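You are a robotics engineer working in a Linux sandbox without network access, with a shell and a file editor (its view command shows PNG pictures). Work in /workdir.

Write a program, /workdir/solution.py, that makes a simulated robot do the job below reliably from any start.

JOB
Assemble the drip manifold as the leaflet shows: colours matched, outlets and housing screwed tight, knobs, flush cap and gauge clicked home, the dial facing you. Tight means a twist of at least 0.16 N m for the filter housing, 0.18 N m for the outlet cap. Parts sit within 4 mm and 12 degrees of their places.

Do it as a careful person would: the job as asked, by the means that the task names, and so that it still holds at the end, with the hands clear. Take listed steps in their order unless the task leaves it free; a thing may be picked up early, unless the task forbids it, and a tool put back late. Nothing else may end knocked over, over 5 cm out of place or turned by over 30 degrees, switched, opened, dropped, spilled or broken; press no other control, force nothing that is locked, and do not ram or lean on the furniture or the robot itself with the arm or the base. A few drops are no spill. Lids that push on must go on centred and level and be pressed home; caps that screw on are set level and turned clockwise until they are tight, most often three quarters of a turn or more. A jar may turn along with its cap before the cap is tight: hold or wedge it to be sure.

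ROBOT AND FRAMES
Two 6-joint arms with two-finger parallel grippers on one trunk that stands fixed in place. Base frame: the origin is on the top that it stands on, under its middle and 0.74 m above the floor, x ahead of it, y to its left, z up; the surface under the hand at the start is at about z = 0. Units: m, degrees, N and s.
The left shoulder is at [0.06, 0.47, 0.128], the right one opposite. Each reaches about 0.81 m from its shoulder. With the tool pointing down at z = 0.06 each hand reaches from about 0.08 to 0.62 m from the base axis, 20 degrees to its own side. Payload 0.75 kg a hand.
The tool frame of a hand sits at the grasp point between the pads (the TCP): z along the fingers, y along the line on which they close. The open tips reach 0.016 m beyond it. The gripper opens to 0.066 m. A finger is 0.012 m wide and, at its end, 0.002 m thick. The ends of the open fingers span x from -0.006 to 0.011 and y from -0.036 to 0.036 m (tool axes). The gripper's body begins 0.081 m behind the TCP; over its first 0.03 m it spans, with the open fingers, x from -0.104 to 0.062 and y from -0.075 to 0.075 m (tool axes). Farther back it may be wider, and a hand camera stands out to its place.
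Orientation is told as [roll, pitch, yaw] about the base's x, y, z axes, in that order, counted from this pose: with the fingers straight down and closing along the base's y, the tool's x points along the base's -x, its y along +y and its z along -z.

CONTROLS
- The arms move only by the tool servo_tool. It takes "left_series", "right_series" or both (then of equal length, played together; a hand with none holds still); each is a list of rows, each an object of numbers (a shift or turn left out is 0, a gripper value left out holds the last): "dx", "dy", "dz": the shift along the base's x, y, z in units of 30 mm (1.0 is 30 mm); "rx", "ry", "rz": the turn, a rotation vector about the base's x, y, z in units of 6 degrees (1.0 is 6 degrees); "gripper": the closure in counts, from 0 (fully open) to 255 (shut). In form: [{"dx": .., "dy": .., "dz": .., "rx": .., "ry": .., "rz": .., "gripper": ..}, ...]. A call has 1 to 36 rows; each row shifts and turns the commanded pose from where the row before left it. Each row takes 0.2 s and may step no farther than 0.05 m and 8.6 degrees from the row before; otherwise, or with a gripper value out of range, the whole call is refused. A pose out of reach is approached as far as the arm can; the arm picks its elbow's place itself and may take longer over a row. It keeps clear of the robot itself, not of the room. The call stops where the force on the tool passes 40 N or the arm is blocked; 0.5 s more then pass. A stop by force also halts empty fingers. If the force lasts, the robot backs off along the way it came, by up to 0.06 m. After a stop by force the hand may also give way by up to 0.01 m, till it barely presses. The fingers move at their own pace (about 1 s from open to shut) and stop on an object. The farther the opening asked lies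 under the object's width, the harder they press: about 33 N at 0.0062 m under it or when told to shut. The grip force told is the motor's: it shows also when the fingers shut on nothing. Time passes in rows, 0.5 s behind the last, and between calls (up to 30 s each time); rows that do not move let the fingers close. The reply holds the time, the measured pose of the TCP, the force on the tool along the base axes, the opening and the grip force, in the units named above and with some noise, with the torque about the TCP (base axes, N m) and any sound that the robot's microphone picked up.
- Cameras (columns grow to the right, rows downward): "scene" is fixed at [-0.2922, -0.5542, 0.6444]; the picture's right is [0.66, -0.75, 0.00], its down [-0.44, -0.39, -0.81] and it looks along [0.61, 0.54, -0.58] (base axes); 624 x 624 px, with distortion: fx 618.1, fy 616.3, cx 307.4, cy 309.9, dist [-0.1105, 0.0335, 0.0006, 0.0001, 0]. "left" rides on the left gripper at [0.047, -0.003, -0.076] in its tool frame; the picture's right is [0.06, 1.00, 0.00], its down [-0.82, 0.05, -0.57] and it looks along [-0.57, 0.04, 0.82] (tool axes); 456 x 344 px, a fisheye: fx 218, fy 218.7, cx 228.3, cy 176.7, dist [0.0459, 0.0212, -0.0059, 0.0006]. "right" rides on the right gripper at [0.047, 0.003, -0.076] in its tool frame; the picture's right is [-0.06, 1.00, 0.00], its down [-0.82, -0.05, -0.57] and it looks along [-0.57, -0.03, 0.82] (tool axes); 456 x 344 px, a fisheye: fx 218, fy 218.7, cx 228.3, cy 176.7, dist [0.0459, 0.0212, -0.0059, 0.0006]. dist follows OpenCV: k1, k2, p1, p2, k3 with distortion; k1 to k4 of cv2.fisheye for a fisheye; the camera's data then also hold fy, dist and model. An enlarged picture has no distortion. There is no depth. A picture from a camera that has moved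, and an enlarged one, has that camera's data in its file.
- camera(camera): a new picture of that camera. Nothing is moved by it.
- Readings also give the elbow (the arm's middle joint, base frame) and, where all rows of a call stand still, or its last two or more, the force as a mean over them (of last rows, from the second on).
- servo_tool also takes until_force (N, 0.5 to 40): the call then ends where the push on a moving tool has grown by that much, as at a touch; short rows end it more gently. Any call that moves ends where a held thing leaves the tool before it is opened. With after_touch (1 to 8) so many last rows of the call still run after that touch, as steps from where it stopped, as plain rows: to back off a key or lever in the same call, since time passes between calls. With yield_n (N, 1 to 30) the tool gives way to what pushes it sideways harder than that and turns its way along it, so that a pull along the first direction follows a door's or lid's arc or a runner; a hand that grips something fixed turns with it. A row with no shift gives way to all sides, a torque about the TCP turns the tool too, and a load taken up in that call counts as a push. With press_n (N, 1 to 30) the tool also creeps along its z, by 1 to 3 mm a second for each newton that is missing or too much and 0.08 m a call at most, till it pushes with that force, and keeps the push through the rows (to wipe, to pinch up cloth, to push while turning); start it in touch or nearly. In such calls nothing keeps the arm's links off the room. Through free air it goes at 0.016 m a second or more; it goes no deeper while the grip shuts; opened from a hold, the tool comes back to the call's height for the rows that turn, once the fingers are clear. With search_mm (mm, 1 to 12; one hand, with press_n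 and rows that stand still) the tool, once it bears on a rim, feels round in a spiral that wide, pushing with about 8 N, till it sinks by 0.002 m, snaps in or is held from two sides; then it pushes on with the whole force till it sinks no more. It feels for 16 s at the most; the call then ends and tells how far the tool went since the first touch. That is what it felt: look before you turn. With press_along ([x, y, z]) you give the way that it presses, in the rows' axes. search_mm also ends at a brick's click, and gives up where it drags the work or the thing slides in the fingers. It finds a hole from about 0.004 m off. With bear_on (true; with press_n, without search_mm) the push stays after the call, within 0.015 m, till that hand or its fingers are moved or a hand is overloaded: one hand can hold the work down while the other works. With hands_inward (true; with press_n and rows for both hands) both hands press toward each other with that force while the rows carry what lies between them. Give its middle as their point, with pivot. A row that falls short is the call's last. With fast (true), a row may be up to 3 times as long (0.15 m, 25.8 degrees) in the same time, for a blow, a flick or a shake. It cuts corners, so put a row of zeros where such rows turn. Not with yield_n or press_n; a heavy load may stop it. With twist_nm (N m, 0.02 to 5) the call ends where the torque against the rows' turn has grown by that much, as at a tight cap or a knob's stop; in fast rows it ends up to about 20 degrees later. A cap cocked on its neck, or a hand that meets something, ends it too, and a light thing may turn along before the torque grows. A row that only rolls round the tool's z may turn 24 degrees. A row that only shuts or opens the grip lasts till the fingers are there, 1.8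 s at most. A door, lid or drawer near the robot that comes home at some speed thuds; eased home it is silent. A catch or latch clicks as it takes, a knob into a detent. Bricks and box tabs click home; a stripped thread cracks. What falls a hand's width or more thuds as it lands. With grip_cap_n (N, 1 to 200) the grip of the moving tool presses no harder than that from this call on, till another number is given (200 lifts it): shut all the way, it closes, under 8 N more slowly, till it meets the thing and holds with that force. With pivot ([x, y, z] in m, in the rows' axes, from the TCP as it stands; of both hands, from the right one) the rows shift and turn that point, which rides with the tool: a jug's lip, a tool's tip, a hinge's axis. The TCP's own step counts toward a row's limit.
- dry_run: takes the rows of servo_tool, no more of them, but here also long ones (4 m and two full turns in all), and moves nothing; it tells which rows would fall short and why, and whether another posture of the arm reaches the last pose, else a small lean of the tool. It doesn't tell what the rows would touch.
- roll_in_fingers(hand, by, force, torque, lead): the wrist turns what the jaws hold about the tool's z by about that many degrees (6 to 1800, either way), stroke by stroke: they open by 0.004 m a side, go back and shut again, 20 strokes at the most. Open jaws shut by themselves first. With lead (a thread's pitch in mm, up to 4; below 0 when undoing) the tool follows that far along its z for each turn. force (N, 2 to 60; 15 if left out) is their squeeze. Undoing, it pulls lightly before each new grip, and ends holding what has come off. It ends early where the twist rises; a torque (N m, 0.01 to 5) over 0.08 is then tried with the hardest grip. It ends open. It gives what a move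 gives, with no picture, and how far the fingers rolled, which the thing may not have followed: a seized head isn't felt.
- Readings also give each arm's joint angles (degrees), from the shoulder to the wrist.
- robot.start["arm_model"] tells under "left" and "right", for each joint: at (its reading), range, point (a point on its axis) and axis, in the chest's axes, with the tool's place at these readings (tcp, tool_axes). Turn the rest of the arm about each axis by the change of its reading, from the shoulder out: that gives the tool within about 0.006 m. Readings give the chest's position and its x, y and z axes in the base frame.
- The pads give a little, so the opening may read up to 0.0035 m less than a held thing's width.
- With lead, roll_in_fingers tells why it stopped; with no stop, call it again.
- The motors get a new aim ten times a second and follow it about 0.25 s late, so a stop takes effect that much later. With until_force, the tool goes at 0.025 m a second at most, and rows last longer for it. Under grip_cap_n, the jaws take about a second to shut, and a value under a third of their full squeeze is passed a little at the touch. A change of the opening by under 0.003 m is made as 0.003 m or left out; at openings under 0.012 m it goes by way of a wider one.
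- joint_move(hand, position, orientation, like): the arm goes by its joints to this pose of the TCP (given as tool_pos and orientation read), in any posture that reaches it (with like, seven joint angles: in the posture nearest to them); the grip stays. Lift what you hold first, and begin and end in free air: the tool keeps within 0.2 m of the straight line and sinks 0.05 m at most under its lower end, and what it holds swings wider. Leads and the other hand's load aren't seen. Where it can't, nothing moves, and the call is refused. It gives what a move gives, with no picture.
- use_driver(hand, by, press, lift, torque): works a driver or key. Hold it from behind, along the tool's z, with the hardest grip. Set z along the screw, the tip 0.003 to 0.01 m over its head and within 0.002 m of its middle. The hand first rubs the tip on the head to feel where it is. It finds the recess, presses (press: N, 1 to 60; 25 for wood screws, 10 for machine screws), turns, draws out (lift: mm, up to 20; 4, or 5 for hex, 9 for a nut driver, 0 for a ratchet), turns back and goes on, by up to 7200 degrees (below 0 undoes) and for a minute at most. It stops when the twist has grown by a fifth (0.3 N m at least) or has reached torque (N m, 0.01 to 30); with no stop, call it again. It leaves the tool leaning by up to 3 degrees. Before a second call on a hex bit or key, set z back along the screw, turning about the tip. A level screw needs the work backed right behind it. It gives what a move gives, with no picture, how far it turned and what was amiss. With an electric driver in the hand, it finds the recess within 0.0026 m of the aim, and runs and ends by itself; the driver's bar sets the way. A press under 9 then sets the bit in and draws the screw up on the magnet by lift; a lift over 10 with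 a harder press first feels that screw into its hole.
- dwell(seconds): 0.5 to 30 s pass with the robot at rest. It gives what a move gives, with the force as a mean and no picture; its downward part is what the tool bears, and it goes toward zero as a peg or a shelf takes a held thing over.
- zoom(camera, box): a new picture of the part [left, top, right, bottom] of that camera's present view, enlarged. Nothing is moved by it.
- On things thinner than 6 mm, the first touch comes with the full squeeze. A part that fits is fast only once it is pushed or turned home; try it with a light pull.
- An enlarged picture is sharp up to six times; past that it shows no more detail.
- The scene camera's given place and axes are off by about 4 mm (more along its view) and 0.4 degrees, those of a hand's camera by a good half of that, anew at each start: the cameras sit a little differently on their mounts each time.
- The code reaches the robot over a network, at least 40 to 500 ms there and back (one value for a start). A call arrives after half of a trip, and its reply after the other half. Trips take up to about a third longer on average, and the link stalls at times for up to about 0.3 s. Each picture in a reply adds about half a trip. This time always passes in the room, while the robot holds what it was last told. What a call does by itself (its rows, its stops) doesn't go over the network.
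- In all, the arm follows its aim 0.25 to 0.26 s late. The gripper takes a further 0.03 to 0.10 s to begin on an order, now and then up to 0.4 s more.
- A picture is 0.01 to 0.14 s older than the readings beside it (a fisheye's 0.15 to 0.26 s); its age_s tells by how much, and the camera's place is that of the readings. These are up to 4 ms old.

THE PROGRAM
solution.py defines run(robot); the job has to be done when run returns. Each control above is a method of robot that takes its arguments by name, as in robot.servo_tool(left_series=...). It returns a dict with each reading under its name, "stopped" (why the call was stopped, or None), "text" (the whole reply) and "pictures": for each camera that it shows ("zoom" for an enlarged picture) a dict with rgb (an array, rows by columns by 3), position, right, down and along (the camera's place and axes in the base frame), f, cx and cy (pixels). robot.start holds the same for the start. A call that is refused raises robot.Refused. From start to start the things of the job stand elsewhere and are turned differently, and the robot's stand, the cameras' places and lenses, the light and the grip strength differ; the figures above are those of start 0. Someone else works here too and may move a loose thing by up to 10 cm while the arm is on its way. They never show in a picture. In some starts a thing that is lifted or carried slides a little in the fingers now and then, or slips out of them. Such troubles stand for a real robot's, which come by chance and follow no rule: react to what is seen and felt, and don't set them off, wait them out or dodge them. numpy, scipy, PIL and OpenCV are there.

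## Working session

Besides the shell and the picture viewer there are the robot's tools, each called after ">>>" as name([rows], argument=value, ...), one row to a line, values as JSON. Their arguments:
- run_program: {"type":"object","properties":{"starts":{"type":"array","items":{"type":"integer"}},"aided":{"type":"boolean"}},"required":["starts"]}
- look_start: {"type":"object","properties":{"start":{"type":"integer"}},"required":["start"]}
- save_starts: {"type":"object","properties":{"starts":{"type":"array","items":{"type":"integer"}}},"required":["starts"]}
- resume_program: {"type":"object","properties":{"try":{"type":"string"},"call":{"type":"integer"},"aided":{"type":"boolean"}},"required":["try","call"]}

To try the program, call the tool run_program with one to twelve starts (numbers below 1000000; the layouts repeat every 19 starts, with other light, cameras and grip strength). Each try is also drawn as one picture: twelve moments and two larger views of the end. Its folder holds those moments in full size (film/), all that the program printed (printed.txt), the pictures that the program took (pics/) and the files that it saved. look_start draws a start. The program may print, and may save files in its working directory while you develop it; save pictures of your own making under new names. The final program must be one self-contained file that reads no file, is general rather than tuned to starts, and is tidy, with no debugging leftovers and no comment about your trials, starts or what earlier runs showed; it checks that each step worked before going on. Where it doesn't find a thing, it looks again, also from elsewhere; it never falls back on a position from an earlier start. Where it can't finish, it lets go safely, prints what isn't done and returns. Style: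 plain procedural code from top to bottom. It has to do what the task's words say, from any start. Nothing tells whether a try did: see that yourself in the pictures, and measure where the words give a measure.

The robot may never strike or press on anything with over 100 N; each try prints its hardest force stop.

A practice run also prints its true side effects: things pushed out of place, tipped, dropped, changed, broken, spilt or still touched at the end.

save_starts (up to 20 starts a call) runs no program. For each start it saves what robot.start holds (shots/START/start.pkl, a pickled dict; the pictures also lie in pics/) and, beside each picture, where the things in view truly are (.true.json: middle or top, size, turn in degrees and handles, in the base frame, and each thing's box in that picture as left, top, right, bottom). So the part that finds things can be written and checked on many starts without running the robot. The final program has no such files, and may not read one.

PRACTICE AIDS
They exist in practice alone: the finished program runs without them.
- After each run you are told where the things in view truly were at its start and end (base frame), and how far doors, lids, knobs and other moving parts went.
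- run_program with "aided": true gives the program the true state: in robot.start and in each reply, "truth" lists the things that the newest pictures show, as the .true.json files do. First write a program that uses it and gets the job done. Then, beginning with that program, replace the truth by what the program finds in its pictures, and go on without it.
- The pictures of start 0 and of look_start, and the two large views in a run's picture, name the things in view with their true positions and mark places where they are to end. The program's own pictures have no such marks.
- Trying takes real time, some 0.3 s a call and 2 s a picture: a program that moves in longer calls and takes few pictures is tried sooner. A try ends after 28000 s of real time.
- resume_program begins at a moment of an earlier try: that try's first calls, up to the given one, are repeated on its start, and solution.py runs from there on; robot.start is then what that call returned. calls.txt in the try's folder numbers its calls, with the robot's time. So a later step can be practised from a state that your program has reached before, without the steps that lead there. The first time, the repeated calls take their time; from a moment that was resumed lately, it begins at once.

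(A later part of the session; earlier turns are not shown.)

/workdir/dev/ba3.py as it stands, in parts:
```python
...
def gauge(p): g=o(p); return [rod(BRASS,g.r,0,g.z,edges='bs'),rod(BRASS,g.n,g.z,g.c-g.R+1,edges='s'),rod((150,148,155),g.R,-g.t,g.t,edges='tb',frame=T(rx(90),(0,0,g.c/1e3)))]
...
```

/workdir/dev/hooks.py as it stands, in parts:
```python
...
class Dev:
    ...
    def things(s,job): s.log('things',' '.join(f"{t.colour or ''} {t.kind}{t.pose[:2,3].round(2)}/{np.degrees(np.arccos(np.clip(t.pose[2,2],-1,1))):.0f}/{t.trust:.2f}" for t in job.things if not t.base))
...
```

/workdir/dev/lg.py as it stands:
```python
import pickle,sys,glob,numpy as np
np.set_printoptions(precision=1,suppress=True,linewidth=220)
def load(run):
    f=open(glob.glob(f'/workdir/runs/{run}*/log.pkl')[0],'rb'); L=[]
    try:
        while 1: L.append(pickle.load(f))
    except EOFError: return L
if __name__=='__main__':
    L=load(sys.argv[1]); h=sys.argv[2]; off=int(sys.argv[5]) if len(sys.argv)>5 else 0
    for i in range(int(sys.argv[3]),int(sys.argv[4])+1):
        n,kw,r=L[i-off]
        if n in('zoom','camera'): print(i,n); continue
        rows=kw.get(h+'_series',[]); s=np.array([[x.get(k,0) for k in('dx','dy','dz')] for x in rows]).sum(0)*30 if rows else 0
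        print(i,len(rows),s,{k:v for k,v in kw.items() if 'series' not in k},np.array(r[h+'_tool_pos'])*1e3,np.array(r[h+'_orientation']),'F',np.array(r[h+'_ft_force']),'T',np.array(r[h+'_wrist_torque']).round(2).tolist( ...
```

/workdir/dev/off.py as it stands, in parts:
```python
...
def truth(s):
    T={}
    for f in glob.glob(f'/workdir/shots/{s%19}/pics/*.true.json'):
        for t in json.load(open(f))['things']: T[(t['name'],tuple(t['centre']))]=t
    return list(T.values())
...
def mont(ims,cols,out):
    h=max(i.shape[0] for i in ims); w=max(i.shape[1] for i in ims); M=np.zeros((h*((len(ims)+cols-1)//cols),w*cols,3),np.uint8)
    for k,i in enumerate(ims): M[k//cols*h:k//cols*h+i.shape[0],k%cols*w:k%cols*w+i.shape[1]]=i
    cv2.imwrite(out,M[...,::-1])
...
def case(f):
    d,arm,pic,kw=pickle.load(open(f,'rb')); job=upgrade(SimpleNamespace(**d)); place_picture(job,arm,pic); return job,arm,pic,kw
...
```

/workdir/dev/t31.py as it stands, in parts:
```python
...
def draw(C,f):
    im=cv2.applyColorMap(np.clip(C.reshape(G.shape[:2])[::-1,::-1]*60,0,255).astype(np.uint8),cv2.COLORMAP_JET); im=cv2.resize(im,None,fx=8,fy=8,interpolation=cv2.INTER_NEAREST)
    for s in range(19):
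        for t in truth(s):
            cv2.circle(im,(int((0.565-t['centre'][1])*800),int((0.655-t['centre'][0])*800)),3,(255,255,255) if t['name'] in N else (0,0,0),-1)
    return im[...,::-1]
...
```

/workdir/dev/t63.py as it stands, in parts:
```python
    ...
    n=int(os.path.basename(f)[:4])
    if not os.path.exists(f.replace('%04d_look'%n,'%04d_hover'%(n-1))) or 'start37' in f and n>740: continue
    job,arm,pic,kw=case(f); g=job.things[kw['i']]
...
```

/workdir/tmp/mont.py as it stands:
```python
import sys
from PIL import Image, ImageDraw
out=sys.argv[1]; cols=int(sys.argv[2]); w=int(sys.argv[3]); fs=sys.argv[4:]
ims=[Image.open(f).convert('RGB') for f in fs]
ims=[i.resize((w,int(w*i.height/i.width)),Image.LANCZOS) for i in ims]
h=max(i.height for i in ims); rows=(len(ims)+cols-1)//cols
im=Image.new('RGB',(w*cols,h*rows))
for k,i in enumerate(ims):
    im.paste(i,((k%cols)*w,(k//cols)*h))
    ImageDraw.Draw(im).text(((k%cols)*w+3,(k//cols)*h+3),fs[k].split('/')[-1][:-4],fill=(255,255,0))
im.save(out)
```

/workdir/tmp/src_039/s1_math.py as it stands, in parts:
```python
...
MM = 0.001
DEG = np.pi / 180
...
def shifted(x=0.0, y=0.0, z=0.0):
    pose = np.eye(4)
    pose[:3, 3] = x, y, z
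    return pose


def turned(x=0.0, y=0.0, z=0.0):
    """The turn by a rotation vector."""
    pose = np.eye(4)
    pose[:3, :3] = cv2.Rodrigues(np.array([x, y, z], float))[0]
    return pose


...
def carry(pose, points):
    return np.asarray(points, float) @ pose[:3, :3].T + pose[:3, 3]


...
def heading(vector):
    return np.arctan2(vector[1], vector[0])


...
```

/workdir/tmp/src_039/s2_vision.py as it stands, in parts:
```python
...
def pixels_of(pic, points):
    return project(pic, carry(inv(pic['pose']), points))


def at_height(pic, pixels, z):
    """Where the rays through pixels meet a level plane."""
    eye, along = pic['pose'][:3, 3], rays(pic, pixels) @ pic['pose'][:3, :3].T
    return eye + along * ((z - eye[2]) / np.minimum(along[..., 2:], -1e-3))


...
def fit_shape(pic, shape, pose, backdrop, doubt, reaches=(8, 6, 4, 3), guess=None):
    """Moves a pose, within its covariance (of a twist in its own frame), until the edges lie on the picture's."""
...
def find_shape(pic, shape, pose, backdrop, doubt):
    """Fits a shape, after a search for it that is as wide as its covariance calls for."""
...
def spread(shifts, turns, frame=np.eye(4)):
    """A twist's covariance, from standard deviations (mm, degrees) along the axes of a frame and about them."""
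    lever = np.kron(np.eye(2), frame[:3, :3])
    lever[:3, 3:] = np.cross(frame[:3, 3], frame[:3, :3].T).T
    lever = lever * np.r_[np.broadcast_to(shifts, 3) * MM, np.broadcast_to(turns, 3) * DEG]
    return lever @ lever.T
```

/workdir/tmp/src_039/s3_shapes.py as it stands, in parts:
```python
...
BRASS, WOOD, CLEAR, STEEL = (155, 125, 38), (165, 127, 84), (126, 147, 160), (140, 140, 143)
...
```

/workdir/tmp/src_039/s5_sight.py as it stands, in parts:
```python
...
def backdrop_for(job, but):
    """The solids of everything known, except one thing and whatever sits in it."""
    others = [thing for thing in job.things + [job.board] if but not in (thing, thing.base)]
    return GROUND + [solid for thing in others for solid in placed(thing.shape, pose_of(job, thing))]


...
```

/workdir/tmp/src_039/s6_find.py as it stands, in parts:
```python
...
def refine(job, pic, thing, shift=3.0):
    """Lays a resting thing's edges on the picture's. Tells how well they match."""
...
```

View /workdir/tmp/m.png

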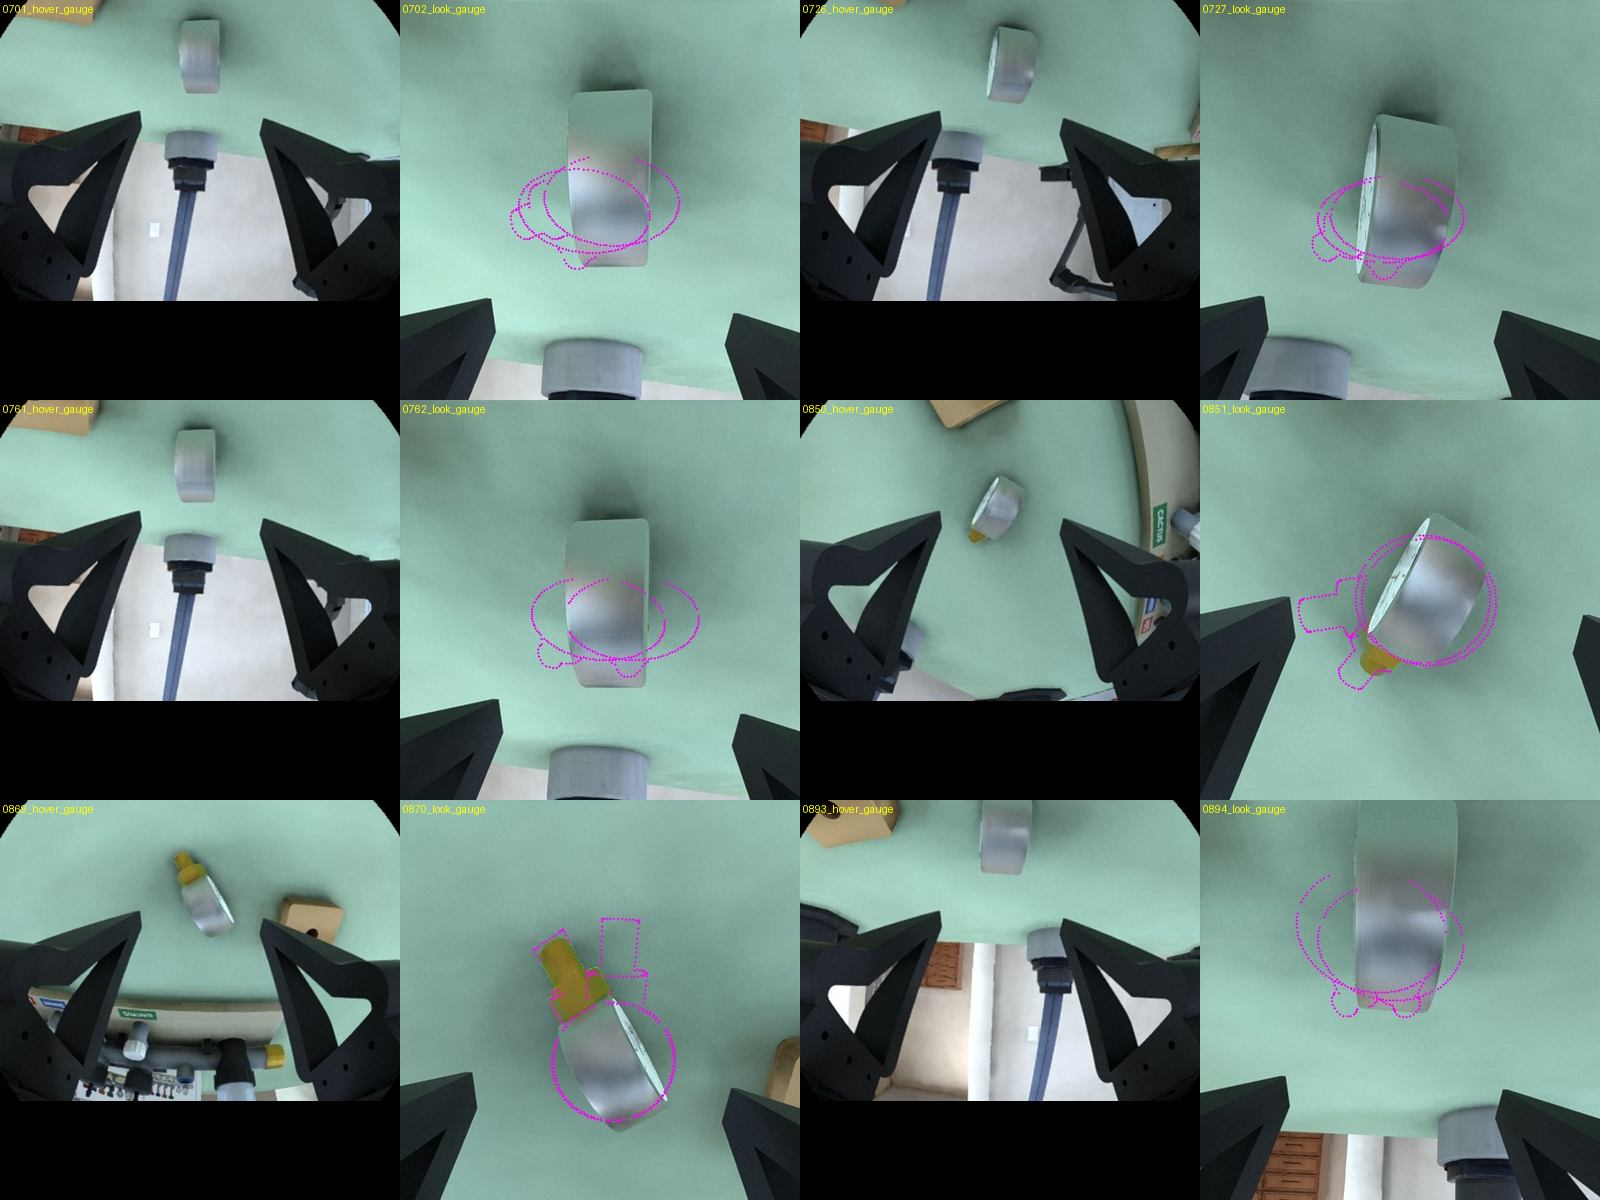

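```bash
cd /workdir/dev; cat > t66.py <<'EOF'
from off import *
def rim_fit(job, pic, gauge):
    shape = gauge.shape[:2] + [gauge.shape[3]._replace(colour=np.array(STEEL,float), edges='tbs')]
    middle = shifted(*at_height(pic, pixels_of(pic, carry(gauge.pose, (0, 0, 0.045))), 0.022))
    poses = [middle @ turned(z=yaw * DEG) @ turned(x=68.4 * DEG) @ shifted(z=-0.045) for yaw in range(0, 360, 20)]
    backdrop = backdrop_for(job, gauge)
    fits = [find_shape(pic, shape, pose, backdrop, spread((6, 6, 1), (0.7, 0.7, 6), inv(pose) @ middle)) for pose in poses]
    return max(fits, key=lambda fit: fit.match * fit.count), shape
ims=[]
fs=sorted(glob.glob('/workdir/runs/039_start59/cases/*look_gauge.pkl')) if sys.argv[1]=='0' else sorted(glob.glob('/workdir/runs/03[5-9]_*/cases/*look_gauge.pkl'))
for f in fs:
    n=int(os.path.basename(f)[:4])
    if not os.path.exists(f.replace('%04d_look'%n,'%04d_hover'%(n-1))): continue
    job,arm,pic,kw=case(f); g=job.things[kw['i']]
    if g.base: continue
    m=refine(job,pic,g,3); pic.pop('_ovs',0); t=time.time()
    fit,shape=rim_fit(job,pic,g); t=time.time()-t
    print(f.split('/')[3],n,'flat %.2f rim %.2f %d'%(m,fit.match,fit.count),carry(fit.pose,(0,0,.045))/MM,'%.0f'%(heading(fit.pose[:,0])/DEG),'%.1f s'%t,flush=True)
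    if sys.argv[1]=='0':
        fit_shape(pic,shape,fit.pose,backdrop_for(job,g),spread(.01,.01),(3,)); ims.append(DEV.draw(pic))
if ims: mont([cv2.resize(i,(400,400)) for i in ims],4,'/workdir/tmp/m.png')
EOF
cat >> off.py <<'EOF'
EOF
python t66.py 0; python t66.py 1
```

```text
039_start59 689 flat 0.93 rim 0.23 52 [217.94 112.05  22.3 ] 56 0.9 s
039_start59 702 flat 0.02 rim 0.56 78 [240.53 101.23  21.18] 122 0.9 s
039_start59 727 flat 0.09 rim 0.69 128 [242.31 101.56  23.35] 122 0.9 s
039_start59 762 flat 0.08 rim 0.70 80 [242.62 101.09  23.42] 122 0.9 s
039_start59 851 flat 0.11 rim 0.59 137 [243.25 102.58  22.39] 123 0.9 s
039_start59 870 flat 0.25 rim 0.61 137 [243.8  104.13  22.18] 122 0.8 s
039_start59 894 flat 0.07 rim 0.68 76 [240.93 104.62  21.31] -91 0.8 s
039_start59 917 flat 0.08 rim 0.26 30 [246.06 105.35  21.58] 84 0.9 s
036_start33 704 flat 0.76 rim 0.33 59 [311.29 235.89  22.18] 120 0.7 s
036_start33 721 flat 0.96 rim 0.20 46 [249.63 268.96  22.36] -72 0.8 s
036_start34 781 flat 0.96 rim 0.15 29 [376.54 417.47  21.54] 143 0.9 s
036_start36 711 flat 0.97 rim 0.20 33 [358.25 325.73  21.82] -171 0.9 s
036_start37 731 flat 0.92 rim 0.23 39 [136.49  -6.58  22.12] -104 0.7 s
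036_start37 746 flat 0.93 rim 0.27 39 [152.53 -52.27  21.99] -41 0.7 s
036_start37 761 flat 0.92 rim 0.22 38 [155.9  -57.04  22.17] -35 0.7 s
036_start37 776 flat 0.92 rim 0.22 38 [152.84 -52.14  21.98] -40 0.7 s
036_start37 791 flat 0.92 rim 0.21 36 [152.76 -52.91  22.08] -41 0.7 s
036_start37 806 flat 0.91 rim 0.20 34 [153.42 -51.08  22.05] -41 0.7 s
036_start37 821 flat 0.93 rim 0.21 37 [152.78 -51.36  21.95] -42 0.7 s
036_start37 836 flat 0.92 rim 0.21 37 [155.5  -56.28  21.97] -37 0.7 s
036_start37 851 flat 0.94 rim 0.22 38 [161.18 -59.73  22.07] -24 0.7 s
036_start37 866 flat 0.93 rim 0.22 38 [153.33 -51.21  22.02] -41 0.8 s
036_start37 881 flat 0.92 rim 0.20 34 [155.13 -55.96  22.11] -36 0.7 s
036_start37 896 flat 0.92 rim 0.21 36 [153.9  -51.36  21.95] -40 0.8 s
036_start37 911 flat 0.92 rim 0.22 38 [152.44 -52.08  22.05] -40 0.8 s
036_start37 926 flat 0.94 rim 0.18 31 [154.64 -55.82  22.12] -38 0.8 s
036_start37 941 flat 0.94 rim 0.22 37 [152.38 -52.36  21.96] -41 0.7 s
036_start37 956 flat 0.94 rim 0.20 34 [154.2  -52.76  22.04] -41 0.8 s
036_start39 670 flat 0.85 rim 0.18 41 [541.93 294.24  22.45] -152 0.8 s
036_start40 682 flat 0.95 rim 0.21 49 [217.76 113.04  22.3 ] 53 0.9 s
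036_start42 728 flat 0.82 rim 0.28 47 [203.74 280.17  21.99] 55 0.8 s
036_start42 743 flat 0.96 rim 0.20 42 [179.08 195.5   21.5 ] -97 0.9 s
036_start43 739 flat 0.96 rim 0.22 50 [224.04 283.1   22.4 ] 11 0.8 s
036_start44 637 flat 0.92 rim 0.22 35 [137.3  307.61  21.93] 128 0.8 s
036_start44 652 flat 0.98 rim 0.16 43 [ 39.38 256.45  21.57] -24 0.9 s
036_start50 683 flat 0.87 rim 0.33 58 [295.93 335.16  22.04] 67 0.9 s
036_start50 699 flat 0.87 rim 0.24 48 [234.87 -41.83  22.52] 19 0.9 s
038_start41 735 flat 0.96 rim 0.21 47 [ 189.97 -173.76   22.73] 73 1.0 s
038_start45 685 flat 0.94 rim 0.17 36 [257.16 122.13  22.22] -113 0.9 s
038_start45 744 flat 0.91 rim 0.18 37 [196.31  47.57  22.15] -96 0.9 s
038_start46 691 flat 0.74 rim 0.30 51 [  1.29 156.13  22.05] -12 0.9 s
038_start46 706 flat 0.70 rim 0.16 36 [124.55 176.3   22.59] -42 1.0 s
038_start46 754 flat 0.40 rim 0.31 59 [458.04 139.51  22.35] -17 0.9 s
038_start46 771 flat 0.84 rim 0.23 34 [250.16  68.07  21.55] -27 0.9 s
038_start47 692 flat 0.93 rim 0.17 41 [507.53 283.82  22.22] -165 0.9 s
038_start48 710 flat 0.91 rim 0.21 37 [126.38  46.82  21.54] 125 0.8 s
038_start49 715 flat 0.96 rim 0.25 55 [222.49 261.29  23.37] 145 0.9 s
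038_start49 725 flat 0.01 rim 0.04 10 [369.54 541.19  22.55] 41 0.9 s
038_start49 732 flat 0.90 rim 0.20 44 [215.18 260.49  21.76] -124 0.9 s
038_start49 747 flat 0.92 rim 0.16 31 [174.56 287.33  21.39] 64 0.9 s
038_start52 742 flat 0.84 rim 0.23 53 [314.35 232.86  21.53] 44 0.8 s
038_start52 757 flat 0.97 rim 0.19 32 [221.84 266.37  21.7 ] 148 0.9 s
038_start56 719 flat 0.91 rim 0.19 44 [137.11 -18.58  22.17] -88 1.0 s
038_start56 736 flat 0.97 rim 0.17 45 [221.08  69.33  21.52] -82 0.9 s
038_start57 659 flat 0.86 rim 0.19 42 [255.44 287.87  21.92] -158 0.9 s
038_start57 674 flat 0.93 rim 0.20 30 [254.84 263.5   21.73] 141 0.8 s
038_start57 683 flat 0.95 rim 0.20 46 [279.46 272.28  22.33] 12 0.8 s
038_start57 692 flat 0.90 rim 0.24 32 [280.14 264.29  22.19] -64 0.9 s
038_start57 707 flat 0.97 rim 0.12 28 [270.18 326.83  21.64] 84 0.9 s
038_start62 679 flat 0.95 rim 0.20 46 [225.76 285.03  23.06] -169 0.9 s
039_start53 754 flat 0.97 rim 0.25 57 [404.13 428.7   22.52] 21 0.9 s
039_start55 652 flat 0.97 rim 0.17 40 [339.14 347.93  22.61] 129 0.9 s
039_start58 657 flat 0.00 rim 0.05 12 [314.61 555.19  22.32] -104 0.9 s
039_start58 662 flat 0.87 rim 0.12 30 [520.61 278.05  21.71] 166 0.9 s
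039_start59 689 flat 0.93 rim 0.23 52 [217.94 112.05  22.3 ] 56 0.9 s
039_start59 702 flat 0.02 rim 0.56 78 [240.53 101.23  21.18] 122 0.9 s
039_start59 727 flat 0.09 rim 0.69 128 [242.31 101.56  23.35] 122 0.9 s
039_start59 762 flat 0.08 rim 0.70 80 [242.62 101.09  23.42] 122 1.0 s
039_start59 851 flat 0.11 rim 0.59 137 [243.25 102.58  22.39] 123 0.9 s
039_start59 870 flat 0.25 rim 0.61 137 [243.8  104.13  22.18] 122 0.8 s
039_start59 894 flat 0.07 rim 0.68 76 [240.93 104.62  21.31] -91 0.8 s
039_start59 917 flat 0.08 rim 0.26 30 [246.06 105.35  21.58] 84 0.9 s
039_start60 693 flat 0.90 rim 0.26 40 [ 193.89 -172.92   22.21] 147 0.8 s
039_start61 688 flat 0.79 rim 0.30 53 [203.17 280.88  21.89] 56 0.8 s
039_start61 703 flat 0.97 rim 0.23 54 [177.71 224.59  22.36] -88 0.8 s
039_start63 653 flat 0.93 rim 0.19 45 [132.52 311.31  22.16] 141 0.9 s
039_start63 670 flat 0.93 rim 0.23 53 [131.09 241.72  22.28] 37 0.9 s
039_start65 655 flat 0.76 rim 0.29 50 [  3.   154.97  21.85] -10 0.7 s
039_start65 671 flat 0.95 rim 0.15 30 [146.82 157.91  21.49] -98 0.9 s
039_start68 672 flat 0.89 rim 0.19 44 [217.39 259.4   21.85] -126 0.9 s
039_start68 687 flat 0.96 rim 0.19 33 [250.52 238.51  21.94] 94 0.8 s
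039_start69 672 flat 0.87 rim 0.32 54 [296.75 336.46  22.04] 69 0.8 s
039_start69 690 flat 0.87 rim 0.26 44 [224.89 -40.86  22.39] 5 0.8 s
039_start70 680 flat 0.81 rim 0.28 49 [ 93.16 125.15  22.02] -81 0.8 s
039_start70 695 flat 0.97 rim 0.16 30 [185.86  98.51  21.19] -90 0.9 s
039_start73 743 flat 0.95 rim 0.16 36 [319.39 404.1   22.58] -80 0.8 s
```

View /workdir/tmp/m.png

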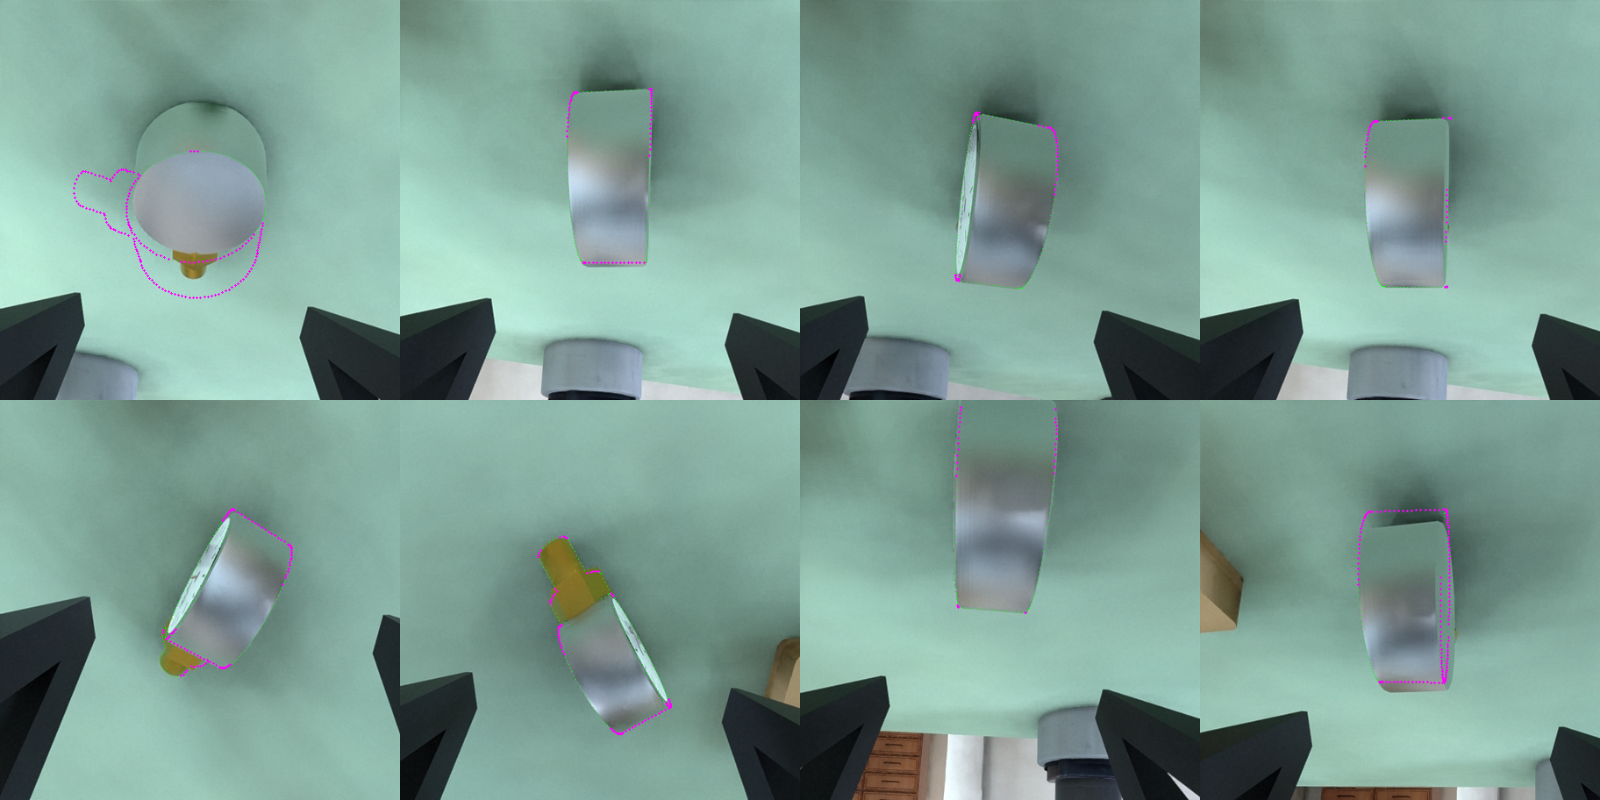

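```bash
cd /workdir; grep -n "" runs/039_start60/dev.txt | awk -F'[#: ]' '$3>=572 && $3<=625' | cut -c1-230; python dev/lg.py 039_start60 left 580 592 | cut -c1-260
```

```text
455:#572 dip [-0.58  0.75  1.9 ] aim 3.20 t 1066.10 F [-7.3  6.6  2.5] T [-0.37 -0.21 -0.02] open 23.50 33.10
456:#573 sunk [-0.57  0.83  1.81] t 1067.30 F [-9.7  8.5  5.1] T [-0.47 -0.24 -0.03] open 23.50 32.20
457:#576 board left match 0.75 244 surprise 2.00 move [ 0.92 -0.11  0.77] [-0.08  0.05 -0.25]
458:#576 check 0.84 142 [-0.13  0.08  0.25 -0.01  0.04  0.  ]
459:#578 board left match 0.80 278 surprise 1.95 move [-0.89 -0.18  0.31] [-0.13  0.01 -0.01]
460:#578 check 0.84 115 [-0.09  0.03  0.24 -0.1  -0.06 -0.  ]
461:#578 CHECKPOINT STEP 13 housing t 1348 cpu 49
462:#578 TAKE None housing left [0.47 0.31 0.03] cost 32.24 tilts 38.77 60.00 room 12.00 t 1071.20
463:#580 gone knob [ 0.49  0.42 -0.  ]
464:#581 look 0.94 likeness 0.95 1.00
465:#581 miss [  2.81  -3.41 -61.84] [11.54  9.07  2.02]
466:#583 look 0.73 likeness 0.94 1.00
467:#583 miss [-5.34  1.76 -4.69] [ 1.18  1.02 -0.62]
468:#585 look 0.71 likeness 0.95 1.00
469:#585 miss [-2.15  0.51 -6.99] [ 0.81  0.76 -0.48]
470:#587 look 0.68 likeness 0.96 1.00
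471:#587 miss [-2.48  0.95 -7.32] [ 0.95  1.08 -0.12]
472:#589 look 0.68 likeness 0.96 1.00
473:#589 miss [-2.74  1.35 -7.55] [ 0.82  0.51 -0.33]
474:#589 TROUBLE the hand cannot get at the housing
475:#589 CHECKPOINT trouble t 1383 cpu 56
476:#593 board left match 0.67 97 surprise 1.23 move [ 0.66 -0.93  0.91] [-0.14 -0.    0.06]
477:#593 things  rack[ 0.31 -0.36]/1/1.77  stand[0.27 0.19]/0/1.14  gauge[ 0.17 -0.21]/90/1.06  housing[0.47 0.31]/97/1.08  flush cap[0.54 0.31]/0/0.97
478:#593 TAKE None housing left [0.47 0.31 0.03] cost 38.70 tilts 39.99 60.00 room 12.00 t 1104.50
479:#596 look 0.91 likeness 0.97 1.00
480:#596 miss [  1.47  -2.04 -59.08] [-0.04  0.27  2.43]
481:#598 look 0.70 likeness 0.96 1.00
482:#598 miss [-0.91  0.84  1.3 ] [ 0.06 -0.48 -0.42]
483:#599 shut t 1122.20 F [ 0.39 -1.78  5.1 ] T [0.08 0.08 0.19] open 44.60 32.20
484:#601 in hand [ 2.19  0.24 -1.29 -0.34  0.19  0.24] match 0.77 136
485:#603 in hand [ 2.19  0.22 -1.58 -0.33  0.25  0.23] match 0.65 82
486:#605 down [-2.07 -2.51  4.19] t 1133.90 F [-6.4  1.3 11.3] T [ 0.02 -0.43  0.2 ] open 44.60 32.40
487:#608 TAKE None housing left [0.46 0.32 0.  ] cost 0.51 tilts 0.00 0.00 room 12.00 t 1137.20
488:#611 look 0.74 likeness 0.89 1.00
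489:#611 miss [  5.99   1.02 -59.46] [-0.6  -0.4  -0.02]
490:#613 look 0.70 likeness 0.90 1.00
491:#613 miss [-1.14  0.32  0.55] [-0.04 -0.34 -0.08]
492:#614 shut t 1148.20 F [-0.72  0.53  5.19] T [0.13 0.01 0.01] open 44.90 33.40
493:#616 in hand [ 0.19  0.42 -0.78 -0.04 -0.46  0.08] match 0.66 90
494:#617 CHECKPOINT over housing t 1441 cpu 64
495:#618 board left match 0.77 294 surprise 2.12 move [ 0.09  0.19 -1.65] [ 0.21 -0.01  0.03]
496:#620 board left match 0.80 116 surprise 1.41 move [0.18 0.07 0.76] [ 0.05 -0.01  0.02]
497:#620 in hand [ 0.38  0.42 -1.02 -0.03 -0.37  0.08] match 0.63 153
498:#620 line up [-0.87 -1.75  5.82]
499:#622 board left match 0.81 95 surprise 1.67 move [0.23 0.28 0.78] [0.03 0.01 0.  ]
500:#622 in hand [ 0.3   0.39 -1.    0.   -0.29  0.08] match 0.66 143
501:#622 line up [0.83 1.72 2.68]
502:#623 line up [-0.66 -1.14  7.13]
503:#624 line up [0.22 1.07 3.92]
504:#625 dip [0.15 1.3  9.17] aim 8.80 t 1165.80 F [-0.6 -0.2  2.8] T [0.09 0.12 0.05] open 44.90 32.60
580 camera
581 zoom
582 12 [  6.3  -1.2 -60.8] {} [446.4 269.3  44.7] [   1.2   41.1 -145.9] F [ 2.5 -2.7  9.3] T [-0.17, -0.03, 0.17] 0.0659  
583 zoom
584 9 [-5.2  1.9 -4.8] {} [443.4 270.4  46.9] [   0.6   41.5 -146.6] F [ 2.5 -2.8 17.6] T [-0.64, 0.09, 0.15] 0.0658  
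585 zoom
586 9 [-2.2  0.6 -7.1] {} [443.7 269.9  46.9] [   1.    41.8 -146.6] F [-0.1  0.1 22.5] T [-1.0, -0.04, 0.05] 0.0658  
587 zoom
588 10 [-2.5  1.3 -7.3] {} [443.8 269.7  47.2] [   0.4   41.6 -146.7] F [-0.8  0.6 28.5] T [-1.25, 0.1, 0.15] 0.0658  
589 zoom
590 1 [0 0 0] {} [443.9 269.7  47. ] [   0.5   41.7 -146.6] F [-1.   2.  28.2] T [-1.35, 0.1, 0.14] 0.0658  
591 7 [10.8 -9.2 98.2] {} [442.2 265.8 100.5] [  -0.1   41.  -146.5] F [-0.1  1.8 -8.5] T [-0.2, -0.13, -0.25] 0.066  
592 26 [ 17.4 103.4  78.5] {} [460.5 367.6 192. ] [ 6.   7.9 -2.3] F [-15.2   3.5  -6.5] T [0.05, -0.31, -0.06] 0.066  
```

```bash
cd /workdir; grep -h "TAKE\|TROUBLE" runs/039_start58/dev.txt | grep -A1 gauge | cut -c1-200; grep -m1 "things" runs/039_start58/dev.txt | cut -c1-1500; cd dev; python - <<'EOF'
from off import *
P=np.array([t['centre'] for s in range(19) for t in truth(s) if 'leaflet' not in t['name']])
print(P.min(0),P.max(0))
for s in range(19):
    for t in truth(s):
        if abs(t['centre'][1])>.44 or t['centre'][0]<.03 or t['centre'][0]>.56: print(s,t['name'],t['centre'])
EOF
cd ..; python tmp/mont.py tmp/m.png 4 456 $(ls runs/039_start58/ov/*hover_gauge* runs/039_start58/ov/*look_gauge* runs/038_start49/ov/072*gauge*)
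```

```text
#646 TAKE None gauge left [0.28 0.55 0.01] cost 2.85 tilts 0.00 0.00 room 12.00 t 1405.20
#648 TROUBLE the gauge is not where it was
#650 TAKE None gauge left [0.34 0.56 0.01] cost 27.08 tilts 45.00 45.00 room 9.91 t 1415.80
#652 TROUBLE the gauge is not where it was
#654 TAKE None gauge left [0.35 0.59 0.01] cost 28.81 tilts 30.00 60.00 room 6.15 t 1424.10
#657 TROUBLE what was taken for the gauge does not look like it
#659 TAKE None gauge left [0.57 0.31 0.01] cost 20.71 tilts 45.00 45.00 room 9.91 t 1432.00
#681 TAKE None gauge left [0.42 0.03 0.06] cost 14.13 tilts 15.00 15.00 room 12.00 t 1472.10
#702 TAKE green marker right [ 0.39 -0.38  0.01] cost 6.80 tilts 22.73 22.50 room 12.00 t 1528.20
#56 things  rack[ 0.42 -0.39]/1/1.68  cap[0.28 0.04]/0/1.06  stand[0.27 0.19]/0/0.99  housing[0.36 0.36]/96/1.05 red insert[0.27 0.1 ]/0/0.94  knob[ 0.26 -0.15]/0/0.90  cap[ 0.26 -0.3 ]/0/1.00 green insert[0.42 0.23]/0/0.99  cap[0.16 0.16]/0/0.99 blue insert[0.17 0.06]/0/0.95  flush cap[0.57 0.23]/0/0.72  knob[ 0.22 -0.4 ]/0/0.91  knob[ 0.21 -0.09]/0/0.89  gauge[0.57 0.32]/90/0.95  screen[0.19 0.27]/0/0.91 orange insert[0.51 0.39]/0/0.94  cap[ 0.14 -0.  ]/0/0.94  knob[ 0.05 -0.09]/0/0.90
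[ 0.   -0.48  0.01] [0.58 0.46 0.06]
0 outlet cap [0.267, 0.444, 0.021]
1 flush cap [0.564, 0.234, 0.008]
2 valve knob [0.413, -0.479, 0.008]
7 flush cap [0.449, 0.447, 0.008]
8 flow insert [0.249, 0.45, 0.013]
8 pressure gauge [0.001, 0.166, 0.01]
13 line marker [0.562, -0.373, 0.056]
17 filter housing [0.585, 0.28, 0.025]
18 filter housing [0.39, 0.462, 0.025]
```

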